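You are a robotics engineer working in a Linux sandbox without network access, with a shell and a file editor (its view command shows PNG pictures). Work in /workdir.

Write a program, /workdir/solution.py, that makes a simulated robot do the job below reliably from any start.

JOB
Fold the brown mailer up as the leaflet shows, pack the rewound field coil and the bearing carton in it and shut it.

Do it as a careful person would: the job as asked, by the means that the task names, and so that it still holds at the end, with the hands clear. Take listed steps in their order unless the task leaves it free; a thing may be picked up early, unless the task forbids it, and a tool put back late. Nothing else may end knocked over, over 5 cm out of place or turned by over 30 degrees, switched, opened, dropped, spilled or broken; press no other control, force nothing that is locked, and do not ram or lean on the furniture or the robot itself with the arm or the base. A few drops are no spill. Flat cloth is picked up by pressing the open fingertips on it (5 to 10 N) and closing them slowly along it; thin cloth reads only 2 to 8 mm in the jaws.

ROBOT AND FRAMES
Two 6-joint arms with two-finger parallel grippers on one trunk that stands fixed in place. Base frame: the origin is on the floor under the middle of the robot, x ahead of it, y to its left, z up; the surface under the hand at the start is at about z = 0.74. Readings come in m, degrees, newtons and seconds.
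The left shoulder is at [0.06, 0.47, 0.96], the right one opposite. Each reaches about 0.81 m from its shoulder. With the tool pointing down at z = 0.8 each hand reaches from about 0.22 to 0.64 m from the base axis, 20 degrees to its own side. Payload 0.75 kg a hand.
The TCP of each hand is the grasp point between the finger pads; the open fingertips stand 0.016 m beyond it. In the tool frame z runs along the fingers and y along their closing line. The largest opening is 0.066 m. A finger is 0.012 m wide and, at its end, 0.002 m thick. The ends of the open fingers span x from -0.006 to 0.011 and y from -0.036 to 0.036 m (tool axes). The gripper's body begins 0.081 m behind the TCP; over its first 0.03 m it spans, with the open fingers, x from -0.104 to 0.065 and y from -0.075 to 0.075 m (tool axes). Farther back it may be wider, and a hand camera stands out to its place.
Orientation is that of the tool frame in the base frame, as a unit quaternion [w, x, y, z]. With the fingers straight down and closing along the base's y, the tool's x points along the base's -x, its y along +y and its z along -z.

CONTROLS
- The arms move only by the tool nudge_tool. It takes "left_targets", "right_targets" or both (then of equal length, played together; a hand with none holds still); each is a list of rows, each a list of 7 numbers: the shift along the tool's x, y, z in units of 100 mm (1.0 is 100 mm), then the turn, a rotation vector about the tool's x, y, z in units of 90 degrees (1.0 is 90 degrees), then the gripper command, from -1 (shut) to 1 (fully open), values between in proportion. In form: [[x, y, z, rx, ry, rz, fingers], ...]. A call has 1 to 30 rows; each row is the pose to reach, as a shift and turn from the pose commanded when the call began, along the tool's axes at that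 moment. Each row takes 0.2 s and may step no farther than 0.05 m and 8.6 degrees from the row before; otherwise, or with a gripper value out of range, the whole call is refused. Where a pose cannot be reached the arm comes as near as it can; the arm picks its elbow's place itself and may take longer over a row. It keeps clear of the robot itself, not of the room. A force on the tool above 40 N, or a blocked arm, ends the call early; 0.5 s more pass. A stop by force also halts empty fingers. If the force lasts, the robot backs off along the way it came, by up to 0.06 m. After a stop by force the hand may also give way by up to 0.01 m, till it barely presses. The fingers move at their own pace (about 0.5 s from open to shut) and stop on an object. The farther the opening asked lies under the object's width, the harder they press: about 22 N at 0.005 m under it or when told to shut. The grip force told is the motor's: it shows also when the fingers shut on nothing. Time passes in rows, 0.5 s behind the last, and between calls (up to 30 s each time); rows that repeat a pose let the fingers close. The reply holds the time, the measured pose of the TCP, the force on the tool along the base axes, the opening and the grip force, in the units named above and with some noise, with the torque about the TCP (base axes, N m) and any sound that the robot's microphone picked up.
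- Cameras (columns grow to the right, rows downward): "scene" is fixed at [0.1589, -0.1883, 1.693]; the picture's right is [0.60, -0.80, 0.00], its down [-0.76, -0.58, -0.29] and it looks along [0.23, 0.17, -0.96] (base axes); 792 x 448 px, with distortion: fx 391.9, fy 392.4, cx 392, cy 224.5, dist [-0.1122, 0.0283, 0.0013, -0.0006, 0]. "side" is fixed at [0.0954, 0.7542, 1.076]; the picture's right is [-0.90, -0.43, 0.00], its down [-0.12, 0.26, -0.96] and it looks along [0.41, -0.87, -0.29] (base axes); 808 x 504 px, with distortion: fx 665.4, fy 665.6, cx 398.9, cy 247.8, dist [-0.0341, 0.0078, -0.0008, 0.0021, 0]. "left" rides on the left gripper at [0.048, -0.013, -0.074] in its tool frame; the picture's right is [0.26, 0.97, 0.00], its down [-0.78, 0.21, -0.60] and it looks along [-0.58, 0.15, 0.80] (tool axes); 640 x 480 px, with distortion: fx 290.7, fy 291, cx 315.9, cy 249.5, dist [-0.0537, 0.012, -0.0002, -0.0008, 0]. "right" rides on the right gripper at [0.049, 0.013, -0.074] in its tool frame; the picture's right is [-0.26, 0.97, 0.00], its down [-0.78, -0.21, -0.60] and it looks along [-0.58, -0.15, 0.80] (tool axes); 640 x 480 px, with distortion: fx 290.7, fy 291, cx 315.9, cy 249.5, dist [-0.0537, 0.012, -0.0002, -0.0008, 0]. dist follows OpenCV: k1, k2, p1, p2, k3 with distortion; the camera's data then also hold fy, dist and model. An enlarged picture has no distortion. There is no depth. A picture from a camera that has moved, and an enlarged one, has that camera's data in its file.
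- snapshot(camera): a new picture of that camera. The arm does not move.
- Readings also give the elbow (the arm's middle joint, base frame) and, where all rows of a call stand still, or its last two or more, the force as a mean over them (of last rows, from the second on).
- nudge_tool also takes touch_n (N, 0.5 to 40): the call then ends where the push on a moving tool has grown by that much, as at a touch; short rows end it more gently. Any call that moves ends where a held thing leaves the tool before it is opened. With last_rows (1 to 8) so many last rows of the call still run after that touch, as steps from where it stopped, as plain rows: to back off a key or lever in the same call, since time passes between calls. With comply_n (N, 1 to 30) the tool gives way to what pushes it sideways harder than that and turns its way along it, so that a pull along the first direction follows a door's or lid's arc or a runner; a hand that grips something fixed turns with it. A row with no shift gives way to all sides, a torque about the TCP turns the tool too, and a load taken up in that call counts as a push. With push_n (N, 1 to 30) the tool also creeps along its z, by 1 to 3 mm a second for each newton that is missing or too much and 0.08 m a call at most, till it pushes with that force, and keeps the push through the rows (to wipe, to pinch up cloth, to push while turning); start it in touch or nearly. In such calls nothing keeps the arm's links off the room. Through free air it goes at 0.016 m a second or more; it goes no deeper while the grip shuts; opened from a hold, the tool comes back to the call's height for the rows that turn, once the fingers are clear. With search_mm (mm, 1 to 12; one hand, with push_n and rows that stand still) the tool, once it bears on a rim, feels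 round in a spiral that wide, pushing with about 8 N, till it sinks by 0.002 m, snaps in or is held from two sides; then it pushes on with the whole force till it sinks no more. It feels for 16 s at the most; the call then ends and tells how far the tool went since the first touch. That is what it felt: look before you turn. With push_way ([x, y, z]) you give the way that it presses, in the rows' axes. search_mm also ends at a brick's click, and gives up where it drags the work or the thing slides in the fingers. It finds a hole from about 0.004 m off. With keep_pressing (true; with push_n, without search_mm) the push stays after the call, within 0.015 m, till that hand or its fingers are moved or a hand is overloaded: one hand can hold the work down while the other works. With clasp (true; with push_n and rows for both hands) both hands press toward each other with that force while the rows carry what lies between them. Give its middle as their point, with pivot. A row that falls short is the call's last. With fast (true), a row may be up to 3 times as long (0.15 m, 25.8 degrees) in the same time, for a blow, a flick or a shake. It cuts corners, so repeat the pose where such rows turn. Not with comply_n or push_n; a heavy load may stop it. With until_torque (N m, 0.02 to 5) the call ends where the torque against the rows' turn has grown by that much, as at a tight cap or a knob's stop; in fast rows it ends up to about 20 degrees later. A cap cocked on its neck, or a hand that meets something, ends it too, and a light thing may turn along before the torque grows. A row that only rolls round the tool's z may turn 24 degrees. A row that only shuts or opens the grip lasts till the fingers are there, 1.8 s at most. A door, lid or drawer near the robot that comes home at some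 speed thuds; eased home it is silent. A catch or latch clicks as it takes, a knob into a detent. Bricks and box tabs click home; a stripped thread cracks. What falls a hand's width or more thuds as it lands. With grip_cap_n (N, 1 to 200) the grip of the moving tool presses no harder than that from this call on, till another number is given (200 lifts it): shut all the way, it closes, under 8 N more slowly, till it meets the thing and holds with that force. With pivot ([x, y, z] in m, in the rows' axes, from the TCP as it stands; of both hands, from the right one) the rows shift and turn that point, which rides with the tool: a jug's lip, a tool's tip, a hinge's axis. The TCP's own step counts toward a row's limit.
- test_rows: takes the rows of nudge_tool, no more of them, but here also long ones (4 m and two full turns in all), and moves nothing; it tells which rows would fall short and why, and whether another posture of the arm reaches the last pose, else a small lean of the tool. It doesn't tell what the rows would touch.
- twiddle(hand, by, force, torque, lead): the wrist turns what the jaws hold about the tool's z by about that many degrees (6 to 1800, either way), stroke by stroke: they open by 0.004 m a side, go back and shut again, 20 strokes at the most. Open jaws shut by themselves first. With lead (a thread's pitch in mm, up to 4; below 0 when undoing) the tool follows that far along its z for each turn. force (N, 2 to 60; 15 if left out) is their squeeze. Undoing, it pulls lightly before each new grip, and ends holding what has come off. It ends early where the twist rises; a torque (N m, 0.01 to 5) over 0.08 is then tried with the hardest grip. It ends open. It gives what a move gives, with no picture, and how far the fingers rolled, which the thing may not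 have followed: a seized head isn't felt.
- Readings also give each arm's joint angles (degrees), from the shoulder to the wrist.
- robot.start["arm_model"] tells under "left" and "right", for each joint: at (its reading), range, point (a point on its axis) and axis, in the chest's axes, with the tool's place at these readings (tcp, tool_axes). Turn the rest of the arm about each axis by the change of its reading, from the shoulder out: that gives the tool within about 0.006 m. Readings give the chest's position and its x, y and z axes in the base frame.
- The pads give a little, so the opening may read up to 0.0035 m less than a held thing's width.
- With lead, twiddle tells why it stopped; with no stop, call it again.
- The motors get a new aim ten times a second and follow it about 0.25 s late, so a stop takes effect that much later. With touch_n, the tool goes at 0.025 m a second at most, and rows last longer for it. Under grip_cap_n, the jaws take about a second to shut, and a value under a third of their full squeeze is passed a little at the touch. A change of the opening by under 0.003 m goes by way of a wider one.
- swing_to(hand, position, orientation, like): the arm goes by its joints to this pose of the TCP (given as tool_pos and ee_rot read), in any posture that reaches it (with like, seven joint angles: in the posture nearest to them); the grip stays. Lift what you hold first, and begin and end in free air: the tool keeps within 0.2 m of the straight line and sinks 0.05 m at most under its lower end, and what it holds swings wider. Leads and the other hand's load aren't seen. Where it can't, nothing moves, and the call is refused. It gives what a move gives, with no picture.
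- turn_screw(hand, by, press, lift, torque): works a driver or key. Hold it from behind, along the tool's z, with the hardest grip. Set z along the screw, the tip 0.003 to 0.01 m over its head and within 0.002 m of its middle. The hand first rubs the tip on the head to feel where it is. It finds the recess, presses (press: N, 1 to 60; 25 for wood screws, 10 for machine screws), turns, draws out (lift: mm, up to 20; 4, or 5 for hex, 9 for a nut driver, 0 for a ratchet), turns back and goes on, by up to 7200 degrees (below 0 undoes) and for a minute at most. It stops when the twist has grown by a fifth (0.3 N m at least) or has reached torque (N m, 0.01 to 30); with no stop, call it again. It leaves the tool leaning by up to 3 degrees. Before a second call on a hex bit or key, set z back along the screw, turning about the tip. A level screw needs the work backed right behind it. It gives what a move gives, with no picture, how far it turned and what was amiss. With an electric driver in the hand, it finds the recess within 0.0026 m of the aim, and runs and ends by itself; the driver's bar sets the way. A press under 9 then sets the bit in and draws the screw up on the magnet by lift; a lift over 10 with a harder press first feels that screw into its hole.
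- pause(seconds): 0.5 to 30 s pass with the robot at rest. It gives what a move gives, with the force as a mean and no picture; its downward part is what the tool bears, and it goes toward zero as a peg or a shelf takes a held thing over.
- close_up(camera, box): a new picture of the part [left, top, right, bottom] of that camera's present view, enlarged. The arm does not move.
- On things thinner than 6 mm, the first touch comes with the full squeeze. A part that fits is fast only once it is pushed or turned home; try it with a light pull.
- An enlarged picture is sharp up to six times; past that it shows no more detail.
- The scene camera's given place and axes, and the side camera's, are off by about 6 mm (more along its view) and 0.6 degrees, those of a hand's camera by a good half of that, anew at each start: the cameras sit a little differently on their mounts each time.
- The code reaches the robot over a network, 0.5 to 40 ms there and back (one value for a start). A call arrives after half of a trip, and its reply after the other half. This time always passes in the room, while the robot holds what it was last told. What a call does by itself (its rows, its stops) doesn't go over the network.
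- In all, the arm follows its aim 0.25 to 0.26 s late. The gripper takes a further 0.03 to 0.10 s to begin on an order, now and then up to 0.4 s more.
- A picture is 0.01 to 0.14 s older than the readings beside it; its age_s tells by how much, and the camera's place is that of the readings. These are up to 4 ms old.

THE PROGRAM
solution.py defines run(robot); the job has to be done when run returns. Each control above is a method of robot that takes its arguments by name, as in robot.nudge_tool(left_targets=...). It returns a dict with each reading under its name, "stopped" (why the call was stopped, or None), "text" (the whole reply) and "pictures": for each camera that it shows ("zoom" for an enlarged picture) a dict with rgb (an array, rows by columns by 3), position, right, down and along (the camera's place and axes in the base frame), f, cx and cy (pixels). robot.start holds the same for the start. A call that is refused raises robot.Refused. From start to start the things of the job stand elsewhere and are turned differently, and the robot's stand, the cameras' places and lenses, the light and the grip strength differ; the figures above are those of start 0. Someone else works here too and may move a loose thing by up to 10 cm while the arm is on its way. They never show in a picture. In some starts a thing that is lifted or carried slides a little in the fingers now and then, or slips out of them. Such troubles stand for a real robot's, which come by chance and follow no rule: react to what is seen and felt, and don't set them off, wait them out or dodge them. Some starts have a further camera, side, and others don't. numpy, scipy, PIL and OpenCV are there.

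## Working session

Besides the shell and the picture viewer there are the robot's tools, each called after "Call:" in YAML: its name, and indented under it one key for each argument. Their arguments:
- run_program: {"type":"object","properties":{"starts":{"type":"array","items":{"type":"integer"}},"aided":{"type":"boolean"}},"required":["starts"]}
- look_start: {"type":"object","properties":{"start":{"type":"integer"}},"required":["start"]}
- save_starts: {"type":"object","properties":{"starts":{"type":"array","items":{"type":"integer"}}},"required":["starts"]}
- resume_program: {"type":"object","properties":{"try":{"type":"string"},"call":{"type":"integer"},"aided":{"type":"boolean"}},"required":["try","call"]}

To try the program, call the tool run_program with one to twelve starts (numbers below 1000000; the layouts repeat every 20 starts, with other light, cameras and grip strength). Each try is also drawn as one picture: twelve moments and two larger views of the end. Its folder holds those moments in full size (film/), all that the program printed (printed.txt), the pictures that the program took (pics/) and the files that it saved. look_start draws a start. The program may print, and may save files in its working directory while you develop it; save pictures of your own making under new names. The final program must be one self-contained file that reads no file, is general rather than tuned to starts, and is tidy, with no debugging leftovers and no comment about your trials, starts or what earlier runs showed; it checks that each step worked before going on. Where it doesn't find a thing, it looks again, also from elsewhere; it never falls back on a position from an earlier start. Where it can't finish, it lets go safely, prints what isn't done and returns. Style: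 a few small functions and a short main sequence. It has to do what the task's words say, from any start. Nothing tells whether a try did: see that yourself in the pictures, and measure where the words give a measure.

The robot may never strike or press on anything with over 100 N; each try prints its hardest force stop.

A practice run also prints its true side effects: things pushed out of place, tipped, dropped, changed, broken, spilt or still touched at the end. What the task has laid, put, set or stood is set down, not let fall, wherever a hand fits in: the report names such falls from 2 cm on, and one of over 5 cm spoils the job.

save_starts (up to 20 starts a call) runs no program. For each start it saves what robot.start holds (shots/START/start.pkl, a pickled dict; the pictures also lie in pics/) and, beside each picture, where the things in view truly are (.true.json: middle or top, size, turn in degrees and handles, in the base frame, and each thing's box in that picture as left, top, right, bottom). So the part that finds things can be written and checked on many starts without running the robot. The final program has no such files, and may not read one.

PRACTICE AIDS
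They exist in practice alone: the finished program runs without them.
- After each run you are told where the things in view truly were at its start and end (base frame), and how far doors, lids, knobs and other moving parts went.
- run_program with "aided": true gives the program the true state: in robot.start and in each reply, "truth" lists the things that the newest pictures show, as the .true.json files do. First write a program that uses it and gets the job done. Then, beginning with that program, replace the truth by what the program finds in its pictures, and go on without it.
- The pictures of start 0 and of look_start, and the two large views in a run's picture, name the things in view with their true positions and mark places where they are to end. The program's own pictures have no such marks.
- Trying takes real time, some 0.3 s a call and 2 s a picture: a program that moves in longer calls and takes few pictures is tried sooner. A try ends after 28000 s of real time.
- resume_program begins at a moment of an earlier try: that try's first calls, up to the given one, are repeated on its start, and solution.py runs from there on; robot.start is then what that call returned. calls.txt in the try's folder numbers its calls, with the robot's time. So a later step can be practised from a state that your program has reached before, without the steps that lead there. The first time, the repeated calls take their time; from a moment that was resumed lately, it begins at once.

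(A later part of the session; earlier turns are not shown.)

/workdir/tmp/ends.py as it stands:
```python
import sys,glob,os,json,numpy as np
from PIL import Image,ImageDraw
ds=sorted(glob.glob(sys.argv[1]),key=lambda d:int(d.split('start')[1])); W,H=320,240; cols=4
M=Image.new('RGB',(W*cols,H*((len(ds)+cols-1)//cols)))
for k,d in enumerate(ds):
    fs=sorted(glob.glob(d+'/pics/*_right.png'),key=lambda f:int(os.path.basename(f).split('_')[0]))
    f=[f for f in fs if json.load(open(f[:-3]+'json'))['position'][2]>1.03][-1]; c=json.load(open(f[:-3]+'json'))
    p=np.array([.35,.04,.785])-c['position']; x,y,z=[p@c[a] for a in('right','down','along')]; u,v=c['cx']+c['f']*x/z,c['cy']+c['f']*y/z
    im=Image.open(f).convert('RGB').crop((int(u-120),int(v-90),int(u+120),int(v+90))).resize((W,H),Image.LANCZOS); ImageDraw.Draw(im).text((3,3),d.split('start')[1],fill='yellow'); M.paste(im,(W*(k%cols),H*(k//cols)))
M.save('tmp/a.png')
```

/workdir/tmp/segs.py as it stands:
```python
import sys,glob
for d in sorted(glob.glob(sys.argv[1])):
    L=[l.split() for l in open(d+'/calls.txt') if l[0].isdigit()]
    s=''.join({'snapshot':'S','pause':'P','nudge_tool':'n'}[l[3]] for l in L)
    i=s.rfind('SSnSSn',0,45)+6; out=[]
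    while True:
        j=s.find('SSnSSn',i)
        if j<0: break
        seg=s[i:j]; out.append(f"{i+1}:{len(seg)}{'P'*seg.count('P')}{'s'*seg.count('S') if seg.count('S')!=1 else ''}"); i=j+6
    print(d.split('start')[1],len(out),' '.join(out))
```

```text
truly, parts that move: brown mailer right inner wall turns from 90 (shut) to 0 (open) degrees: 0 at the start, 0 to 106.8 on the way, 95.5 at the end; brown mailer right wall top turns from 90 (shut) to 0 (open) degrees: 0 at the start, 0 to 98.9 on the way, 83.8 at the end; brown mailer right back ear turns from 90 (shut) to 0 (open) degrees: 0 at the start, -27.8 to 144.4 on the way, 89.5 at the end; brown mailer right outer wall turns from 90 (shut) to 0 (open) degrees: -0 at the start, -0 to 90.4 on the way, 89.6 at the end; brown mailer front wall turns from 90 (shut) to 0 (open) degrees: 0 at the start, 0 to 144.9 on the way, 84.5 at the end; brown mailer right lid wing turns from 90 (shut) to 0 (open) degrees: 0 at the start, 0 to 172 on the way, 96.2 at the end; brown mailer left front ear turns from 90 (shut) to 0 (open) degrees: -0 at the start, -23.5 to 147.9 on the way, 89.5 at the end; brown mailer right front ear turns from 90 (shut) to 0 (open) degrees: -0 at the start, -23.5 to 147.8 on the way, 89.5 at the end

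start 153004: the program ran to its end; ended at 1040 s after 577 calls; force stops 0; side effects: none; picture: runs/066_start153004/film.png
truly, at the start (base frame, m): brown mailer middle [0.412, 0.117, 0.741], turned -58.0 degrees; rewound field coil middle [0.37, -0.232, 0.748], turned -41.0 degrees; brown mailer inside top [0.416, 0.119, 0.743], turned -58.0 degrees; bearing carton middle [0.576, -0.221, 0.748], turned 27.0 degrees; brown mailer right front ear middle [0.401, -0.026, 0.741], turned to -0.0 degrees (shut 90.0, open 0.0); brown mailer left front ear middle [0.278, 0.168, 0.741], turned to -0.0 degrees (shut 90.0, open 0.0); brown mailer left outer wall middle [0.346, 0.223, 0.741], turned to -0.0 degrees (shut 90.0, open 0.0); brown mailer front wall middle [0.338, 0.07, 0.741], turned to 0.0 degrees (shut 90.0, open 0.0); brown mailer left wall top middle [0.327, 0.252, 0.741], turned to 0.0 degrees (shut 90.0, open 0.0); brown mailer right wall top middle [0.498, -0.018, 0.741], turned to 0.0 degrees (shut 90.0, open 0.0); brown mailer left inner wall middle [0.309, 0.281, 0.741], turned to 0.0 degrees (shut 90.0, open 0.0); brown mailer right inner wall middle [0.516, -0.047, 0.741], turned to 0.0 degrees (shut 90.0, open 0.0); brown mailer right outer wall middle [0.479, 0.012, 0.741], turned to -0.0 degrees (shut 90.0, open 0.0); brown mailer left back ear middle [0.424, 0.261, 0.741], turned to 0.0 degrees (shut 90.0, open 0.0); brown mailer back wall middle [0.487, 0.164, 0.741], turned to -0.0 degrees (shut 90.0, open 0.0); red link plug middle [0.36, 0.399, 0.762], turned -90.0 degrees
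truly, at the end (base frame, m): brown mailer middle [0.354, 0.048, 0.741], turned -86.0 degrees; rewound field coil middle [0.357, 0.083, 0.751], turned -174.0 degrees; brown mailer inside top [0.358, 0.048, 0.743], turned -86.0 degrees; bearing carton middle [0.366, 0.02, 0.751], turned 95.0 degrees; brown mailer left wall top middle [0.347, 0.138, 0.805], turned to 84.2 degrees (shut 90.0, open 0.0); brown mailer left outer wall middle [0.347, 0.141, 0.773], turned to 89.6 degrees (shut 90.0, open 0.0); brown mailer left back ear middle [0.378, 0.14, 0.771], turned to 89.5 degrees (shut 90.0, open 0.0); brown mailer left inner wall middle [0.347, 0.134, 0.774], turned to 95.1 degrees (shut 90.0, open 0.0); brown mailer left lid wing middle [0.349, 0.128, 0.779], turned to 93.6 degrees (shut 90.0, open 0.0); red link plug middle [0.36, 0.399, 0.762], turned -90.0 degrees; brown mailer left front ear middle [0.312, 0.135, 0.774], turned to 89.7 degrees (shut 90.0, open 0.0); yellow pilot lamp middle [0.42, 0.401, 0.763], turned -90.0 degrees; brown mailer right wall top middle [0.361, -0.042, 0.805], turned to 83.1 degrees (shut 90.0, open 0.0); blue link plug middle [0.36, 0.445, 0.762], turned -90.0 degrees; brown mailer right outer wall middle [0.361, -0.046, 0.773], turned to 89.6 degrees (shut 90.0, open 0.0); brown mailer right front ear middle [0.326, -0.045, 0.774], turned to 89.6 degrees (shut 90.0, open 0.0)
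truly, parts that move: brown mailer right front ear turns from 90 (shut) to 0 (open) degrees: -0 at the start, -27.9 to 150.6 on the way, 89.6 at the end; brown mailer left front ear turns from 90 (shut) to 0 (open) degrees: -0 at the start, -27.9 to 150.3 on the way, 89.7 at the end; brown mailer left outer wall turns from 90 (shut) to 0 (open) degrees: -0 at the start, -0 to 90.4 on the way, 89.6 at the end; brown mailer front wall turns from 90 (shut) to 0 (open) degrees: 0 at the start, 0 to 147 on the way, 83.5 at the end; brown mailer left wall top turns from 90 (shut) to 0 (open) degrees: 0 at the start, -0.5 to 99.4 on the way, 84.2 at the end; brown mailer right wall top turns from 90 (shut) to 0 (open) degrees: 0 at the start, 0 to 98.5 on the way, 83.1 at the end; brown mailer left inner wall turns from 90 (shut) to 0 (open) degrees: 0 at the start, 0 to 110.3 on the way, 95.1 at the end; brown mailer right inner wall turns from 90 (shut) to 0 (open) degrees: 0 at the start, 0 to 109.1 on the way, 96.2 at the end

start 164006: the program ran to its end; ended at 993 s after 556 calls; force stops 0; side effects: none; picture: runs/066_start164006/film.png
truly, at the start (base frame, m): brown mailer middle [0.332, 0.026, 0.741], turned -101.0 degrees; rewound field coil middle [0.389, -0.285, 0.748], turned -169.0 degrees; brown mailer inside top [0.336, 0.025, 0.743], turned -101.0 degrees; bearing carton middle [0.453, -0.202, 0.748], turned 5.0 degrees; brown mailer front wall middle [0.246, 0.043, 0.741], turned to 0.0 degrees (shut 90.0, open 0.0); brown mailer right front ear middle [0.224, -0.07, 0.741], turned to -0.0 degrees (shut 90.0, open 0.0); brown mailer right outer wall middle [0.308, -0.097, 0.741], turned to -0.0 degrees (shut 90.0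, open 0.0); brown mailer back wall middle [0.418, 0.009, 0.741], turned to -0.0 degrees (shut 90.0, open 0.0); brown mailer left front ear middle [0.269, 0.156, 0.741], turned to -0.0 degrees (shut 90.0, open 0.0); brown mailer left outer wall middle [0.356, 0.149, 0.741], turned to -0.0 degrees (shut 90.0, open 0.0); brown mailer right wall top middle [0.301, -0.131, 0.741], turned to 0.0 degrees (shut 90.0, open 0.0); brown mailer right inner wall middle [0.294, -0.164, 0.741], turned to 0.0 degrees (shut 90.0, open 0.0); brown mailer right back ear middle [0.394, -0.104, 0.741], turned to 0.0 degrees (shut 90.0, open 0.0); brown mailer left wall top middle [0.363, 0.183, 0.741], turned to 0.0 degrees (shut 90.0, open 0.0); brown mailer right lid wing middle [0.483, -0.111, 0.741], turned to 0.0 degrees (shut 90.0, open 0.0); brown mailer left back ear middle [0.439, 0.122, 0.741], turned to 0.0 degrees (shut 90.0, open 0.0)
truly, at the end (base frame, m): brown mailer middle [0.344, 0.038, 0.741], turned -87.0 degrees; rewound field coil middle [0.351, 0.074, 0.751], turned 0.0 degrees; brown mailer inside top [0.348, 0.039, 0.743], turned -87.0 degrees; bearing carton middle [0.354, 0.011, 0.751], turned 2.0 degrees; yellow pilot lamp middle [0.32, 0.351, 0.763], turned -90.0 degrees; brown mailer left wall top middle [0.34, 0.129, 0.805], turned to 82.2 degrees (shut 90.0, open 0.0); red link plug middle [0.26, 0.349, 0.762], turned -90.0 degrees; red pilot lamp middle [0.32, 0.395, 0.763], turned -90.0 degrees; brown mailer left outer wall middle [0.339, 0.132, 0.773], turned to 89.6 degrees (shut 90.0, open 0.0); brown mailer left inner wall middle [0.34, 0.125, 0.774], turned to 97.1 degrees (shut 90.0, open 0.0); brown mailer left back ear middle [0.37, 0.13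, 0.771], turned to 89.5 degrees (shut 90.0, open 0.0); brown mailer left lid wing middle [0.341, 0.12, 0.779], turned to 90.9 degrees (shut 90.0, open 0.0); brown mailer left front ear middle [0.305, 0.127, 0.774], turned to 89.5 degrees (shut 90.0, open 0.0); brown mailer right wall top middle [0.349, -0.052, 0.805], turned to 83.1 degrees (shut 90.0, open 0.0); blue link plug middle [0.26, 0.395, 0.762], turned -90.0 degrees; lamp block middle [0.29, 0.395, 0.747], turned -90.0 degrees
truly, parts that move: brown mailer front wall turns from 90 (shut) to 0 (open) degrees: 0 at the start, 0 to 145.1 on the way, 83.4 at the end; brown mailer right front ear turns from 90 (shut) to 0 (open) degrees: -0 at the start, -24 to 148.2 on the way, 89.6 at the end; brown mailer right outer wall turns from 90 (shut) to 0 (open) degrees: -0 at the start, -0 to 90.4 on the way, 89.6 at the end; brown mailer back wall turns from 90 (shut) to 0 (open) degrees: -0 at the start, -0.1 to 135.3 on the way, 91.2 at the end; brown mailer left front ear turns from 90 (shut) to 0 (open) degrees: -0 at the start, -24 to 151 on the way, 89.5 at the end; brown mailer left outer wall turns from 90 (shut) to 0 (open) degrees: -0 at the start, -0 to 91.1 on the way, 89.6 at the end; brown mailer right wall top turns from 90 (shut) to 0 (open) degrees: 0 at the start, 0 to 98.2 on the way, 83.1 at the end; brown mailer right inner wall turns from 90 (shut) to 0 (open) degrees: 0 at the start, 0 to 106.8 on the way, 96.2 at the end

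start 175007: the program ran to its end; ended at 1070 s after 608 calls; force stops 0; side effects: none; picture: runs/066_start175007/film.png
truly, at the start (base frame, m): brown mailer middle [0.311, 0.04, 0.741], turned -76.0 degrees; rewound field coil middle [0.549, -0.237, 0.748], turned 142.0 degrees; brown mailer inside top [0.314, 0.041, 0.743], turned -76.0 degrees; bearing carton middle [0.314, -0.246, 0.748], turned 126.0 degrees; brown mailer back wall middle [0.396, 0.061, 0.741], turned to -0.0 degrees (shut 90.0, open 0.0); brown mailer right back ear middle [0.423, -0.05, 0.741], turned to 0.0 degrees (shut 90.0, open 0.0); brown mailer front wall middle [0.226, 0.019, 0.741], turned to 0.0 degrees (shut 90.0, open 0.0); brown mailer right outer wall middle [0.341, -0.081, 0.741], turned to -0.0 degrees (shut 90.0, open 0.0); brown mailer left back ear middle [0.367, 0.173, 0.741], turned to 0.0 degrees (shut 90.0, open 0.0); brown mailer left outer wall middle [0.28, 0.161, 0.741], turned to -0.0 degrees (shut 90.0, open 0.0); brown mailer lid middle [0.48, 0.083, 0.741], turned to -0.0 degrees (shut 90.0, open 0.0); brown mailer right wall top middle [0.35, -0.115, 0.741], turned to 0.0 degrees (shut 90.0, open 0.0); brown mailer right front ear middle [0.255, -0.093, 0.741], turned to -0.0 degrees (shut 90.0, open 0.0); brown mailer left wall top middle [0.272, 0.195, 0.741], turned to 0.0 degrees (shut 90.0, open 0.0); brown mailer left front ear middle [0.199, 0.13, 0.741], turned to -0.0 degrees (shut 90.0, open 0.0); brown mailer right lid wing middle [0.506, -0.019, 0.741], turned to 0.0 degrees (shut 90.0, open 0.0)
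truly, at the end (base frame, m): brown mailer middle [0.344, 0.039, 0.741], turned -85.0 degrees; rewound field coil middle [0.353, 0.072, 0.751], turned -177.0 degrees; brown mailer inside top [0.348, 0.04, 0.743], turned -85.0 degrees; bearing carton middle [0.355, 0.01, 0.751], turned 4.0 degrees; yellow pilot lamp middle [0.37, 0.351, 0.763], turned -90.0 degrees; red link plug middle [0.31, 0.349, 0.762], turned -90.0 degrees; brown mailer left wall top middle [0.336, 0.129, 0.804], turned to 92.4 degrees (shut 90.0, open 0.0); red pilot lamp middle [0.37, 0.395, 0.763], turned -90.0 degrees; blue link plug middle [0.31, 0.395, 0.762], turned -90.0 degrees; brown mailer left outer wall middle [0.336, 0.132, 0.773], turned to 89.6 degrees (shut 90.0, open 0.0); brown mailer left back ear middle [0.367, 0.132, 0.771], turned to 89.5 degrees (shut 90.0, open 0.0); brown mailer left lid wing middle [0.338, 0.121, 0.779], turned to 90.1 degrees (shut 90.0, open 0.0); brown mailer left inner wall middle [0.337, 0.125, 0.773], turned to 87.0 degrees (shut 90.0, open 0.0); brown mailer left front ear middle [0.302, 0.126, 0.774], turned to 89.5 degrees (shut 90.0, open 0.0); lamp block middle [0.34, 0.395, 0.747], turned -90.0 degrees; brown mailer right wall top middle [0.351, -0.051, 0.805], turned to 83.4 degrees (shut 90.0, open 0.0)
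truly, parts that move: brown mailer back wall turns from 90 (shut) to 0 (open) degrees: -0 at the start, -0.1 to 134.8 on the way, 91.2 at the end; brown mailer right back ear turns from 90 (shut) to 0 (open) degrees: 0 at the start, -27.8 to 149.3 on the way, 89.5 at the end; brown mailer front wall turns from 90 (shut) to 0 (open) degrees: 0 at the start, 0 to 144.8 on the way, 84.5 at the end; brown mailer right outer wall turns from 90 (shut) to 0 (open) degrees: -0 at the start, -0 to 90.4 on the way, 89.6 at the end; brown mailer left back ear turns from 90 (shut) to 0 (open) degrees: 0 at the start, -27.8 to 151.8 on the way, 89.5 at the end; brown mailer left outer wall turns from 90 (shut) to 0 (open) degrees: -0 at the start, -0 to 90.4 on the way, 89.6 at the end; brown mailer lid turns from 90 (shut) to 0 (open) degrees: -0 at the start, -2.5 to 91.3 on the way, 91.2 at the end; brown mailer right wall top turns from 90 (shut) to 0 (open) degrees: 0 at the start, 0 to 98.8 on the way, 83.4 at the end

start 186009: the program ran to its end; ended at 1020 s after 564 calls; force stops 0; side effects: none; picture: runs/066_start186009/film.png
truly, at the start (base frame, m): brown mailer middle [0.359, 0.019, 0.741], turned -63.0 degrees; rewound field coil middle [0.416, -0.328, 0.748], turned -153.0 degrees; brown mailer inside top [0.363, 0.021, 0.743], turned -63.0 degrees; bearing carton middle [0.573, -0.227, 0.748], turned -112.0 degrees; brown mailer left front ear middle [0.23, 0.082, 0.741], turned to -0.0 degrees (shut 90.0, open 0.0); brown mailer front wall middle [0.281, -0.021, 0.741], turned to 0.0 degrees (shut 90.0, open 0.0); brown mailer left outer wall middle [0.302, 0.13, 0.741], turned to -0.0 degrees (shut 90.0, open 0.0); brown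 mailer left wall top middle [0.286, 0.161, 0.741], turned to 0.0 degrees (shut 90.0, open 0.0); brown mailer left inner wall middle [0.271, 0.192, 0.741], turned to 0.0 degrees (shut 90.0, open 0.0); brown mailer left back ear middle [0.384, 0.161, 0.741], turned to 0.0 degrees (shut 90.0, open 0.0); brown mailer right front ear middle [0.335, -0.123, 0.741], turned to -0.0 degrees (shut 90.0, open 0.0); brown mailer back wall middle [0.438, 0.059, 0.741], turned to -0.0 degrees (shut 90.0, open 0.0); brown mailer right inner wall middle [0.448, -0.154, 0.741], turned to 0.0 degrees (shut 90.0, open 0.0); brown mailer right wall top middle [0.432, -0.123, 0.741], turned to 0.0 degrees (shut 90.0, open 0.0); brown mailer right outer wall middle [0.417, -0.092, 0.741], turned to -0.0 degrees (shut 90.0, open 0.0); brown mailer right back ear middle [0.489, -0.044, 0.741], turned to 0.0 degrees (shut 90.0, open 0.0)
truly, at the end (base frame, m): brown mailer middle [0.358, 0.042, 0.741], turned -87.0 degrees; rewound field coil middle [0.363, 0.077, 0.751], turned 3.0 degrees; brown mailer inside top [0.362, 0.043, 0.743], turned -87.0 degrees; bearing carton middle [0.367, 0.015, 0.751], turned -87.0 degrees; red link plug middle [0.36, 0.299, 0.762], turned -90.0 degrees; yellow pilot lamp middle [0.42, 0.301, 0.763], turned -90.0 degrees; blue link plug middle [0.36, 0.345, 0.762], turned -90.0 degrees; brown mailer left wall top middle [0.354, 0.132, 0.805], turned to 81.8 degrees (shut 90.0, open 0.0); red pilot lamp middle [0.42, 0.345, 0.763], turned -90.0 degrees; lamp block middle [0.39, 0.345, 0.747], turned -90.0 degrees; yellow link plug middle [0.36, 0.391, 0.762], turned -90.0 degrees; brown mailer left outer wall middle [0.354, 0.136, 0.773], turned to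 89.6 degrees (shut 90.0, open 0.0); brown mailer left inner wall middle [0.354, 0.129, 0.774], turned to 97.5 degrees (shut 90.0, open 0.0); brown mailer left back ear middle [0.385, 0.134, 0.771], turned to 89.5 degrees (shut 90.0, open 0.0); brown mailer left lid wing middle [0.355, 0.124, 0.779], turned to 91.3 degrees (shut 90.0, open 0.0); brown mailer left front ear middle [0.319, 0.131, 0.774], turned to 89.5 degrees (shut 90.0, open 0.0)
truly, parts that move: brown mailer left front ear turns from 90 (shut) to 0 (open) degrees: -0 at the start, -22.3 to 148.5 on the way, 89.5 at the end; brown mailer front wall turns from 90 (shut) to 0 (open) degrees: 0 at the start, 0 to 144.5 on the way, 83.6 at the end; brown mailer left outer wall turns from 90 (shut) to 0 (open) degrees: -0 at the start, -0 to 91.2 on the way, 89.6 at the end; brown mailer left wall top turns from 90 (shut) to 0 (open) degrees: 0 at the start, -0.4 to 99.6 on the way, 81.8 at the end; brown mailer left inner wall turns from 90 (shut) to 0 (open) degrees: 0 at the start, 0 to 110 on the way, 97.5 at the end; brown mailer left back ear turns from 90 (shut) to 0 (open) degrees: 0 at the start, -28.5 to 147 on the way, 89.5 at the end; brown mailer right front ear turns from 90 (shut) to 0 (open) degrees: -0 at the start, -22.3 to 149.4 on the way, 89.7 at the end; brown mailer back wall turns from 90 (shut) to 0 (open) degrees: -0 at the start, -0 to 105.7 on the way, 91.2 at the end

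start 197010: the program ran to its end; ended at 1001 s after 562 calls; force stops 0; side effects: none; picture: runs/066_start197010/film.png
truly, at the start (base frame, m): brown mailer middle [0.335, 0.07, 0.741], turned -83.0 degrees; rewound field coil middle [0.321, -0.271, 0.748], turned -28.0 degrees; brown mailer inside top [0.339, 0.07, 0.743], turned -83.0 degrees; bearing carton middle [0.548, -0.238, 0.748], turned 106.0 degrees; brown mailer left outer wall middle [0.321, 0.194, 0.741], turned to -0.0 degrees (shut 90.0, open 0.0); brown mailer back wall middle [0.423, 0.08, 0.741], turned to -0.0 degrees (shut 90.0, open 0.0); brown mailer front wall middle [0.248, 0.06, 0.741], turned to -0.0 degrees (shut 90.0, open 0.0); brown mailer left back ear middle [0.408, 0.194, 0.741], turned to 0.0 degrees (shut 90.0, open 0.0); brown mailer left front ear middle [0.236, 0.174, 0.741], turned to -0.0 degrees (shut 90.0, open 0.0); brown mailer left wall top middle [0.317, 0.228, 0.741], turned to 0.0 degrees (shut 90.0, open 0.0); brown mailer right inner wall middle [0.358, -0.123, 0.741], turned to 0.0 degrees (shut 90.0, open 0.0); brown mailer left inner wall middle [0.313, 0.262, 0.741], turned to 0.0 degrees (shut 90.0, open 0.0); brown mailer right wall top middle [0.354, -0.089, 0.741], turned to 0.0 degrees (shut 90.0, open 0.0); brown mailer right outer wall middle [0.35, -0.055, 0.741], turned to -0.0 degrees (shut 90.0, open 0.0); brown mailer lid middle [0.509, 0.09, 0.741], turned to -0.0 degrees (shut 90.0, open 0.0); brown mailer left lid wing middle [0.497, 0.194, 0.741], turned to 0.0 degrees (shut 90.0, open 0.0)
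truly, at the end (base frame, m): brown mailer middle [0.349, 0.027, 0.741], turned -90.0 degrees; rewound field coil middle [0.358, 0.063, 0.751], turned 179.0 degrees; brown mailer inside top [0.353, 0.027, 0.743], turned -90.0 degrees; bearing carton middle [0.356, -0.005, 0.751], turned 178.0 degrees; red link plug middle [0.36, 0.349, 0.762], turned -90.0 degrees; yellow pilot lamp middle [0.42, 0.351, 0.763], turned -90.0 degrees; brown mailer left wall top middle [0.349, 0.118, 0.805], turned to 80.8 degrees (shut 90.0, open 0.0); blue link plug middle [0.36, 0.395, 0.762], turned -90.0 degrees; brown mailer left outer wall middle [0.349, 0.121, 0.773], turned to 89.6 degrees (shut 90.0, open 0.0); brown mailer right wall top middle [0.349, -0.063, 0.804], turned to 92.3 degrees (shut 90.0, open 0.0); brown mailer left inner wall middle [0.349, 0.114, 0.775], turned to 98.4 degrees (shut 90.0, open 0.0); brown mailer left front ear middle [0.314, 0.118, 0.774], turned to 89.5 degrees (shut 90.0, open 0.0); brown mailer left lid wing middle [0.35, 0.108, 0.779], turned to 92.2 degrees (shut 90.0, open 0.0); brown mailer left back ear middle [0.38, 0.117, 0.771], turned to 89.5 degrees (shut 90.0, open 0.0); red pilot lamp middle [0.42, 0.395, 0.763], turned -90.0 degrees; lamp block middle [0.39, 0.395, 0.747], turned -90.0 degrees
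truly, parts that move: brown mailer left outer wall turns from 90 (shut) to 0 (open) degrees: -0 at the start, -0 to 90.7 on the way, 89.6 at the end; brown mailer back wall turns from 90 (shut) to 0 (open) degrees: -0 at the start, -0.1 to 134.4 on the way, 91.2 at the end; brown mailer front wall turns from 90 (shut) to 0 (open) degrees: -0 at the start, -0 to 144.8 on the way, 84.5 at the end; brown mailer left back ear turns from 90 (shut) to 0 (open) degrees: 0 at the start, -28.4 to 148.5 on the way, 89.5 at the end; brown mailer left front ear turns from 90 (shut) to 0 (open) degrees: -0 at the start, -23.3 to 149.9 on the way, 89.5 at the end; brown mailer left wall top turns from 90 (shut) to 0 (open) degrees: 0 at the start, -0.6 to 98.5 on the way, 80.8 at the end; brown mailer right inner wall turns from 90 (shut) to 0 (open) degrees: 0 at the start, 0 to 108 on the way, 87 at the end; brown mailer left inner wall turns from 90 (shut) to 0 (open) degrees: 0 at the start, 0 to 111.2 on the way, 98.4 at the end

start 208012: the program ran to its end; ended at 1029 s after 576 calls; force stops 0; side effects: none; picture: runs/066_start208012/film.png
truly, at the start (base frame, m): brown mailer middle [0.325, 0.065, 0.741], turned -58.0 degrees; rewound field coil middle [0.327, -0.199, 0.748], turned -5.0 degrees; brown mailer inside top [0.329, 0.067, 0.743], turned -58.0 degrees; bearing carton middle [0.461, -0.206, 0.748], turned 80.0 degrees; brown mailer back wall middle [0.4, 0.112, 0.741], turned to -0.0 degrees (shut 90.0, open 0.0); brown mailer left outer wall middle [0.259, 0.171, 0.741], turned to -0.0 degrees (shut 90.0, open 0.0); brown mailer left back ear middle [0.337, 0.208, 0.741], turned to 0.0 degrees (shut 90.0, open 0.0);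 brown mailer front wall middle [0.251, 0.018, 0.741], turned to 0.0 degrees (shut 90.0, open 0.0); brown mailer left wall top middle [0.24, 0.2, 0.741], turned to 0.0 degrees (shut 90.0, open 0.0); brown mailer left front ear middle [0.191, 0.116, 0.741], turned to -0.0 degrees (shut 90.0, open 0.0); brown mailer lid middle [0.473, 0.158, 0.741], turned to -0.0 degrees (shut 90.0, open 0.0); brown mailer right back ear middle [0.46, 0.014, 0.741], turned to 0.0 degrees (shut 90.0, open 0.0); brown mailer right outer wall middle [0.392, -0.041, 0.741], turned to -0.0 degrees (shut 90.0, open 0.0); brown mailer left lid wing middle [0.417, 0.247, 0.741], turned to 0.0 degrees (shut 90.0, open 0.0); brown mailer left inner wall middle [0.222, 0.229, 0.741], turned to 0.0 degrees (shut 90.0, open 0.0); brown mailer right front ear middle [0.313, -0.079, 0.741], turned to -0.0 degrees (shut 90.0, open 0.0)
truly, at the end (base frame, m): brown mailer middle [0.343, 0.039, 0.741], turned -89.0 degrees; rewound field coil middle [0.351, 0.074, 0.751], turned -178.0 degrees; brown mailer inside top [0.347, 0.039, 0.743], turned -89.0 degrees; bearing carton middle [0.353, 0.01, 0.751], turned 91.0 degrees; brown mailer left wall top middle [0.341, 0.129, 0.805], turned to 81.6 degrees (shut 90.0, open 0.0); brown mailer left outer wall middle [0.341, 0.132, 0.773], turned to 89.6 degrees (shut 90.0, open 0.0); brown mailer left inner wall middle [0.341, 0.125, 0.775], turned to 97.6 degrees (shut 90.0, open 0.0); brown mailer left lid wing middle [0.342, 0.121, 0.779], turned to 90.1 degrees (shut 90.0, open 0.0); brown mailer left back ear middle [0.372, 0.13, 0.771], turned to 89.5 degrees (shut 90.0, open 0.0); brown mailer left front ear middle [0.306, 0.128, 0.774], turned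 to 89.5 degrees (shut 90.0, open 0.0); yellow pilot lamp middle [0.32, 0.401, 0.763], turned -90.0 degrees; brown mailer right wall top middle [0.345, -0.051, 0.805], turned to 89.6 degrees (shut 90.0, open 0.0); red link plug middle [0.26, 0.399, 0.762], turned -90.0 degrees; brown mailer right outer wall middle [0.345, -0.055, 0.773], turned to 89.6 degrees (shut 90.0, open 0.0); brown mailer right front ear middle [0.31, -0.052, 0.774], turned to 89.5 degrees (shut 90.0, open 0.0); brown mailer right inner wall middle [0.345, -0.047, 0.774], turned to 89.7 degrees (shut 90.0, open 0.0)
truly, parts that move: brown mailer back wall turns from 90 (shut) to 0 (open) degrees: -0 at the start, -0 to 150.3 on the way, 91.2 at the end; brown mailer left outer wall turns from 90 (shut) to 0 (open) degrees: -0 at the start, -0 to 90.6 on the way, 89.6 at the end; brown mailer left back ear turns from 90 (shut) to 0 (open) degrees: 0 at the start, -37.5 to 151 on the way, 89.5 at the end; brown mailer front wall turns from 90 (shut) to 0 (open) degrees: 0 at the start, 0 to 146.7 on the way, 84 at the end; brown mailer left wall top turns from 90 (shut) to 0 (open) degrees: 0 at the start, -0.6 to 98.5 on the way, 81.6 at the end; brown mailer left front ear turns from 90 (shut) to 0 (open) degrees: -0 at the start, -27.9 to 150.1 on the way, 89.5 at the end; brown mailer lid turns from 90 (shut) to 0 (open) degrees: -0 at the start, -2.6 to 91.2 on the way, 91.2 at the end; brown mailer right back ear turns from 90 (shut) to 0 (open) degrees: 0 at the start, -37.5 to 150.1 on the way, 89.5 at the end

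start 219013: the program ran to its end; ended at 1031 s after 577 calls; force stops 0; side effects: none; picture: runs/066_start219013/film.png
truly, at the start (base frame, m): brown mailer middle [0.286, -0.042, 0.741], turned -57.0 degrees; rewound field coil middle [0.484, -0.219, 0.748], turned 115.0 degrees; brown mailer inside top [0.289, -0.04, 0.743], turned -57.0 degrees; bearing carton middle [0.246, -0.235, 0.748], turned 39.0 degrees; brown mailer back wall middle [0.36, 0.006, 0.741], turned to -0.0 degrees (shut 90.0, open 0.0); brown mailer left back ear middle [0.296, 0.102, 0.741], turned to 0.0 degrees (shut 90.0, open 0.0); brown mailer lid middle [0.433, 0.053, 0.741], turned to -0.0 degrees (shut 90.0, open 0.0); brown mailer left lid wing middle [0.376, 0.141, 0.741], turned to 0.0 degrees (shut 90.0, open 0.0); brown mailer right inner wall middle [0.391, -0.205, 0.741], turned to 0.0 degrees (shut 90.0, open 0.0); brown mailer left outer wall middle [0.218, 0.063, 0.741], turned to -0.0 degrees (shut 90.0, open 0.0); brown mailer right wall top middle [0.373, -0.176, 0.741], turned to 0.0 degrees (shut 90.0, open 0.0); brown mailer right back ear middle [0.421, -0.091, 0.741], turned to 0.0 degrees (shut 90.0, open 0.0); brown mailer left wall top middle [0.199, 0.093, 0.741], turned to 0.0 degrees (shut 90.0, open 0.0); brown mailer tuck flap middle [0.502, 0.098, 0.741], turned to -0.0 degrees (shut 90.0, open 0.0); brown mailer right lid wing middle [0.49, -0.035, 0.741], turned to 0.0 degrees (shut 90.0, open 0.0); brown mailer right front ear middle [0.275, -0.185, 0.741], turned to -0.0 degrees (shut 90.0, open 0.0)
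truly, at the end (base frame, m): brown mailer middle [0.357, 0.044, 0.741], turned -88.0 degrees; rewound field coil middle [0.364, 0.078, 0.751], turned -1.0 degrees; brown mailer inside top [0.361, 0.044, 0.743], turned -88.0 degrees; bearing carton middle [0.362, 0.015, 0.751], turned -178.0 degrees; yellow pilot lamp middle [0.32, 0.351, 0.763], turned -90.0 degrees; brown mailer left wall top middle [0.353, 0.134, 0.805], turned to 81.2 degrees (shut 90.0, open 0.0); red link plug middle [0.26, 0.349, 0.762], turned -90.0 degrees; brown mailer left outer wall middle [0.353, 0.138, 0.773], turned to 89.6 degrees (shut 90.0, open 0.0); red pilot lamp middle [0.32, 0.395, 0.763], turned -90.0 degrees; brown mailer left inner wall middle [0.353, 0.13, 0.775], turned to 98.1 degrees (shut 90.0, open 0.0); brown mailer left lid wing middle [0.354, 0.126, 0.779], turned to 89.8 degrees (shut 90.0, open 0.0); brown mailer left back ear middle [0.384, 0.135, 0.771], turned to 89.5 degrees (shut 90.0, open 0.0); brown mailer left front ear middle [0.318, 0.133, 0.774], turned to 89.5 degrees (shut 90.0, open 0.0); brown mailer right wall top middle [0.361, -0.046, 0.805], turned to 86.8 degrees (shut 90.0, open 0.0); blue link plug middle [0.26, 0.395, 0.762], turned -90.0 degrees; lamp block middle [0.29, 0.395, 0.747], turned -90.0 degrees
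truly, parts that move: brown mailer back wall turns from 90 (shut) to 0 (open) degrees: -0 at the start, -0 to 135.1 on the way, 91.2 at the end; brown mailer left back ear turns from 90 (shut) to 0 (open) degrees: 0 at the start, -31.3 to 150.5 on the way, 89.5 at the end; brown mailer lid turns from 90 (shut) to 0 (open) degrees: -0 at the start, -2.8 to 91.2 on the way, 91.2 at the end; brown mailer left lid wing turns from 90 (shut) to 0 (open) degrees: 0 at the start, 0 to 172 on the way, 89.8 at the end; brown mailer right inner wall turns from 90 (shut) to 0 (open) degrees: 0 at the start, -0.1 to 106 on the way, 92.6 at the end; brown mailer left outer wall turns from 90 (shut) to 0 (open) degrees: -0 at the start, -0 to 90.9 on the way, 89.6 at the end; brown mailer right wall top turns from 90 (shut) to 0 (open) degrees: 0 at the start, 0 to 98.5 on the way, 86.8 at the end; brown mailer right back ear turns from 90 (shut) to 0 (open) degrees: 0 at the start, -31.3 to 146.4 on the way, 89.5 at the end

start 230015: the program ran to its end; ended at 1018 s after 565 calls; force stops 0; side effects: none; picture: runs/066_start230015/film.png
truly, at the start (base frame, m): brown mailer middle [0.278, 0.011, 0.741], turned -90.0 degrees; rewound field coil middle [0.442, -0.24, 0.748], turned 140.0 degrees; brown mailer inside top [0.282, 0.011, 0.743], turned -90.0 degrees; bearing carton middle [0.226, -0.24, 0.748], turned 171.0 degrees; brown mailer left back ear middle [0.365, 0.125, 0.741], turned to 0.0 degrees (shut 90.0, open 0.0); brown mailer back wall middle [0.366, 0.01, 0.741], turned to -0.0 degrees (shut 90.0, open 0.0); brown mailer left outer wall middle [0.279, 0.136, 0.741], turned to -0.0 degrees (shut 90.0, open 0.0); brown mailer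 left lid wing middle [0.453, 0.115, 0.741], turned to 0.0 degrees (shut 90.0, open 0.0); brown mailer left wall top middle [0.279, 0.171, 0.741], turned to 0.0 degrees (shut 90.0, open 0.0); brown mailer lid middle [0.452, 0.009, 0.741], turned to -0.0 degrees (shut 90.0, open 0.0); brown mailer left inner wall middle [0.279, 0.205, 0.741], turned to 0.0 degrees (shut 90.0, open 0.0); brown mailer left front ear middle [0.192, 0.126, 0.741], turned to -0.0 degrees (shut 90.0, open 0.0); brown mailer front wall middle [0.19, 0.011, 0.741], turned to -0.0 degrees (shut 90.0, open 0.0); brown mailer right back ear middle [0.364, -0.105, 0.741], turned to -0.0 degrees (shut 90.0, open 0.0); brown mailer right inner wall middle [0.276, -0.183, 0.741], turned to 0.0 degrees (shut 90.0, open 0.0); brown mailer tuck flap middle [0.535, 0.009, 0.741], turned to -0.0 degrees (shut 90.0, open 0.0)
truly, at the end (base frame, m): brown mailer middle [0.351, 0.037, 0.741], turned -86.0 degrees; rewound field coil middle [0.358, 0.076, 0.751], turned -177.0 degrees; brown mailer inside top [0.355, 0.037, 0.743], turned -86.0 degrees; bearing carton middle [0.362, 0.011, 0.751], turned 4.0 degrees; yellow pilot lamp middle [0.32, 0.351, 0.763], turned -90.0 degrees; brown mailer left wall top middle [0.344, 0.127, 0.805], turned to 80.9 degrees (shut 90.0, open 0.0); red link plug middle [0.26, 0.349, 0.762], turned -90.0 degrees; brown mailer left outer wall middle [0.344, 0.13, 0.773], turned to 89.6 degrees (shut 90.0, open 0.0); brown mailer left back ear middle [0.375, 0.129, 0.771], turned to 89.5 degrees (shut 90.0, open 0.0); red pilot lamp middle [0.32, 0.395, 0.763], turned -90.0 degrees; brown mailer left inner wall middle [0.345, 0.123, 0.775], turned to 98.4 degrees (shut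 90.0, open 0.0); brown mailer left lid wing middle [0.346, 0.118, 0.779], turned to 92.7 degrees (shut 90.0, open 0.0); brown mailer left front ear middle [0.31, 0.124, 0.774], turned to 89.5 degrees (shut 90.0, open 0.0); brown mailer right wall top middle [0.358, -0.053, 0.805], turned to 84.8 degrees (shut 90.0, open 0.0); blue link plug middle [0.26, 0.395, 0.762], turned -90.0 degrees; lamp block middle [0.29, 0.395, 0.747], turned -90.0 degrees
truly, parts that move: brown mailer left back ear turns from 90 (shut) to 0 (open) degrees: 0 at the start, -27.8 to 152.1 on the way, 89.5 at the end; brown mailer back wall turns from 90 (shut) to 0 (open) degrees: -0 at the start, -0 to 134.7 on the way, 91 at the end; brown mailer left outer wall turns from 90 (shut) to 0 (open) degrees: -0 at the start, -0 to 90.5 on the way, 89.6 at the end; brown mailer left lid wing turns from 90 (shut) to 0 (open) degrees: 0 at the start, 0 to 172 on the way, 92.7 at the end; brown mailer left wall top turns from 90 (shut) to 0 (open) degrees: 0 at the start, -0.4 to 99.4 on the way, 80.9 at the end; brown mailer lid turns from 90 (shut) to 0 (open) degrees: -0 at the start, -2.7 to 91.4 on the way, 91.4 at the end; brown mailer left inner wall turns from 90 (shut) to 0 (open) degrees: 0 at the start, 0 to 111.6 on the way, 98.4 at the end; brown mailer left front ear turns from 90 (shut) to 0 (open) degrees: -0 at the start, -25.4 to 148.7 on the way, 89.5 at the end

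start 241016: the program ran to its end; ended at 1016 s after 561 calls; force stops 0; side effects: none; picture: runs/066_start241016/film.png
truly, at the start (base frame, m): brown mailer middle [0.361, 0.065, 0.741], turned -76.0 degrees; rewound field coil middle [0.349, -0.248, 0.748], turned -16.0 degrees; brown mailer inside top [0.365, 0.066, 0.743], turned -76.0 degrees; bearing carton middle [0.624, -0.226, 0.748], turned 38.0 degrees; brown mailer right inner wall middle [0.41, -0.123, 0.741], turned to 0.0 degrees (shut 90.0, open 0.0); brown mailer right wall top middle [0.401, -0.09, 0.741], turned to 0.0 degrees (shut 90.0, open 0.0); brown mailer right front ear middle [0.306, -0.068, 0.741], turned to -0.0 degrees (shut 90.0, open 0.0); brown mailer right outer wall middle [0.393, -0.056, 0.741], turned to -0.0 degrees (shut 90.0, open 0.0); brown mailer left outer wall middle [0.33, 0.186, 0.741], turned to -0.0 degrees (shut 90.0, open 0.0); brown mailer left front ear middle [0.249, 0.155, 0.741], turned to -0.0 degrees (shut 90.0, open 0.0); brown mailer left wall top middle [0.321, 0.22, 0.741], turned to 0.0 degrees (shut 90.0, open 0.0); brown mailer front wall middle [0.276, 0.043, 0.741], turned to 0.0 degrees (shut 90.0, open 0.0); brown mailer left back ear middle [0.416, 0.198, 0.741], turned to 0.0 degrees (shut 90.0, open 0.0); brown mailer back wall middle [0.447, 0.087, 0.741], turned to -0.0 degrees (shut 90.0, open 0.0); brown mailer left inner wall middle [0.313, 0.253, 0.741], turned to 0.0 degrees (shut 90.0, open 0.0); brown mailer right back ear middle [0.474, -0.025, 0.741], turned to 0.0 degrees (shut 90.0, open 0.0)
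truly, at the end (base frame, m): brown mailer middle [0.355, 0.036, 0.741], turned -85.0 degrees; rewound field coil middle [0.362, 0.075, 0.751], turned -175.0 degrees; brown mailer inside top [0.359, 0.036, 0.743], turned -85.0 degrees; bearing carton middle [0.366, 0.008, 0.751], turned 6.0 degrees; yellow pilot lamp middle [0.37, 0.351, 0.763], turned -90.0 degrees; red link plug middle [0.31, 0.349, 0.762], turned -90.0 degrees; brown mailer left wall top middle [0.347, 0.126, 0.805], turned to 80.6 degrees (shut 90.0, open 0.0); red pilot lamp middle [0.37, 0.395, 0.763], turned -90.0 degrees; brown mailer left outer wall middle [0.347, 0.129, 0.773], turned to 89.6 degrees (shut 90.0, open 0.0); blue link plug middle [0.31, 0.395, 0.762], turned -90.0 degrees; brown mailer left back ear middle [0.378, 0.128, 0.771], turned to 89.5 degrees (shut 90.0, open 0.0); brown mailer left inner wall middle [0.348, 0.122, 0.775], turned to 98.7 degrees (shut 90.0, open 0.0); brown mailer left lid wing middle [0.349, 0.117, 0.779], turned to 93.3 degrees (shut 90.0, open 0.0); brown mailer left front ear middle [0.312, 0.123, 0.774], turned to 89.5 degrees (shut 90.0, open 0.0); lamp block middle [0.34, 0.395, 0.747], turned -90.0 degrees; brown mailer right wall top middle [0.362, -0.054, 0.805], turned to 83.1 degrees (shut 90.0, open 0.0)
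truly, parts that move: brown mailer right inner wall turns from 90 (shut) to 0 (open) degrees: 0 at the start, 0 to 108 on the way, 96.2 at the end; brown mailer right wall top turns from 90 (shut) to 0 (open) degrees: 0 at the start, 0 to 99.1 on the way, 83.1 at the end; brown mailer right front ear turns from 90 (shut) to 0 (open) degrees: -0 at the start, -25.1 to 146.5 on the way, 89.8 at the end; brown mailer right outer wall turns from 90 (shut) to 0 (open) degrees: -0 at the start, -0 to 90.4 on the way, 89.6 at the end; brown mailer left outer wall turns from 90 (shut) to 0 (open) degrees: -0 at the start, -0 to 90.5 on the way, 89.6 at the end; brown mailer left front ear turns from 90 (shut) to 0 (open) degrees: -0 at the start, -25.1 to 149.2 on the way, 89.5 at the end; brown mailer left wall top turns from 90 (shut) to 0 (open) degrees: 0 at the start, -0.5 to 98.6 on the way, 80.6 at the end; brown mailer front wall turns from 90 (shut) to 0 (open) degrees: 0 at the start, 0 to 145.5 on the way, 83.3 at the end
```

```bash
cd /workdir && export OMP_NUM_THREADS=1 OPENBLAS_NUM_THREADS=1 && cp solution.py old/solution_066.py && rm -rf old/src_066 && cp -r src old/src_066; wc -c runs/066_*/printed.txt | tail -14; head -c 600 runs/066_start120018/printed.txt; python3 tmp/segs.py 'runs/066_*' | cut -c1-220; python3 tmp/ends.py 'runs/066_*'
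```

```text
0 runs/066_start120018/printed.txt
0 runs/066_start131001/printed.txt
0 runs/066_start142003/printed.txt
0 runs/066_start153004/printed.txt
0 runs/066_start164006/printed.txt
0 runs/066_start175007/printed.txt
0 runs/066_start186009/printed.txt
0 runs/066_start197010/printed.txt
0 runs/066_start208012/printed.txt
0 runs/066_start219013/printed.txt
0 runs/066_start230015/printed.txt
0 runs/066_start241016/printed.txt
0 total
120018 20 35:6 47:6 59:16P 81:18P 105:10 121:24P 151:17P 174:10 190:22PP 218:22PP 246:20 272:36 314:20 340:36 382:17sss 405:19sss 430:19 455:24 485:24P 515:29P
131001 22 35:6 47:6 59:14P 79:6 91:16P 113:18P 137:10 153:25P 184:17P 207:10 223:22PP 251:22PP 279:20 305:36 347:20 373:36 415:19sss 440:17sss 463:19 488:23 517:24P 547:29P
142003 21 35:6 47:6 59:16P 81:19P 106:10 122:25P 153:17P 176:10 192:22PP 220:22PP 248:20 274:36 316:20 342:36 384:19sss 409:18sss 433:19 458:23 487:24P 517:10 533:29P
153004 22 35:6 47:6 59:6 71:6 83:16P 105:18P 129:12 147:25P 178:17P 201:10 217:22PP 245:22PP 273:20 299:36 341:20 367:36 409:20sss 435:18sss 459:19 484:23 513:24P 543:29P
164006 20 35:6 47:6 59:15P 80:18P 104:10 120:25P 151:17P 174:11 191:22PP 219:22PP 247:20 273:36 315:20 341:36 383:19sss 408:18sss 432:20 458:23 487:24P 517:34P
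175007 23 35:6 47:6 59:6 71:19P 96:6 108:18P 132:12 150:24P 180:17P 203:12 221:22PP 249:22PP 277:22 305:37 348:20 374:36 416:21sss 443:21sss 470:19 495:24 525:11 542:25P 573:30P
186009 21 35:6 47:6 59:6 71:18P 95:18P 119:10 135:24P 165:17P 188:10 204:22PP 232:22PP 260:20 286:37 329:20 355:36 397:19sss 422:17sss 445:18 469:23 498:24P 528:31P
197010 20 35:6 47:6 59:16P 81:19P 106:11 123:25P 154:17P 177:10 193:22PP 221:22PP 249:20 275:36 317:22 345:38 389:19sss 414:21sss 441:20 467:24 497:26P 529:28P
208012 22 35:6 47:6 59:6 71:15P 92:18P 116:10 132:24P 162:17P 185:10 201:22PP 229:22PP 257:20 283:36 325:20 351:36 393:10 409:18sss 433:18sss 457:19 482:23 511:24P 541:30P
219013 22 35:6 47:6 59:6 71:6 83:15P 104:18P 128:10 144:24P 174:17P 197:10 213:22PP 241:22PP 269:21 296:38 340:20 366:36 408:22sss 436:17sss 459:19 484:23 513:24P 543:29P
230015 21 35:6 47:6 59:16P 81:18P 105:12 123:24P 153:17P 176:10 192:22PP 220:22PP 248:20 274:36 316:20 342:36 384:18sss 408:18sss 432:19 457:23 486:11 503:24P 533:27P
241016 21 35:6 47:6 59:6 71:16P 93:19P 118:10 134:25P 165:17P 188:10 204:22PP 232:22PP 260:20 286:36 328:20 354:36 396:20sss 422:20sss 448:19 473:23 502:24P 532:24P
```

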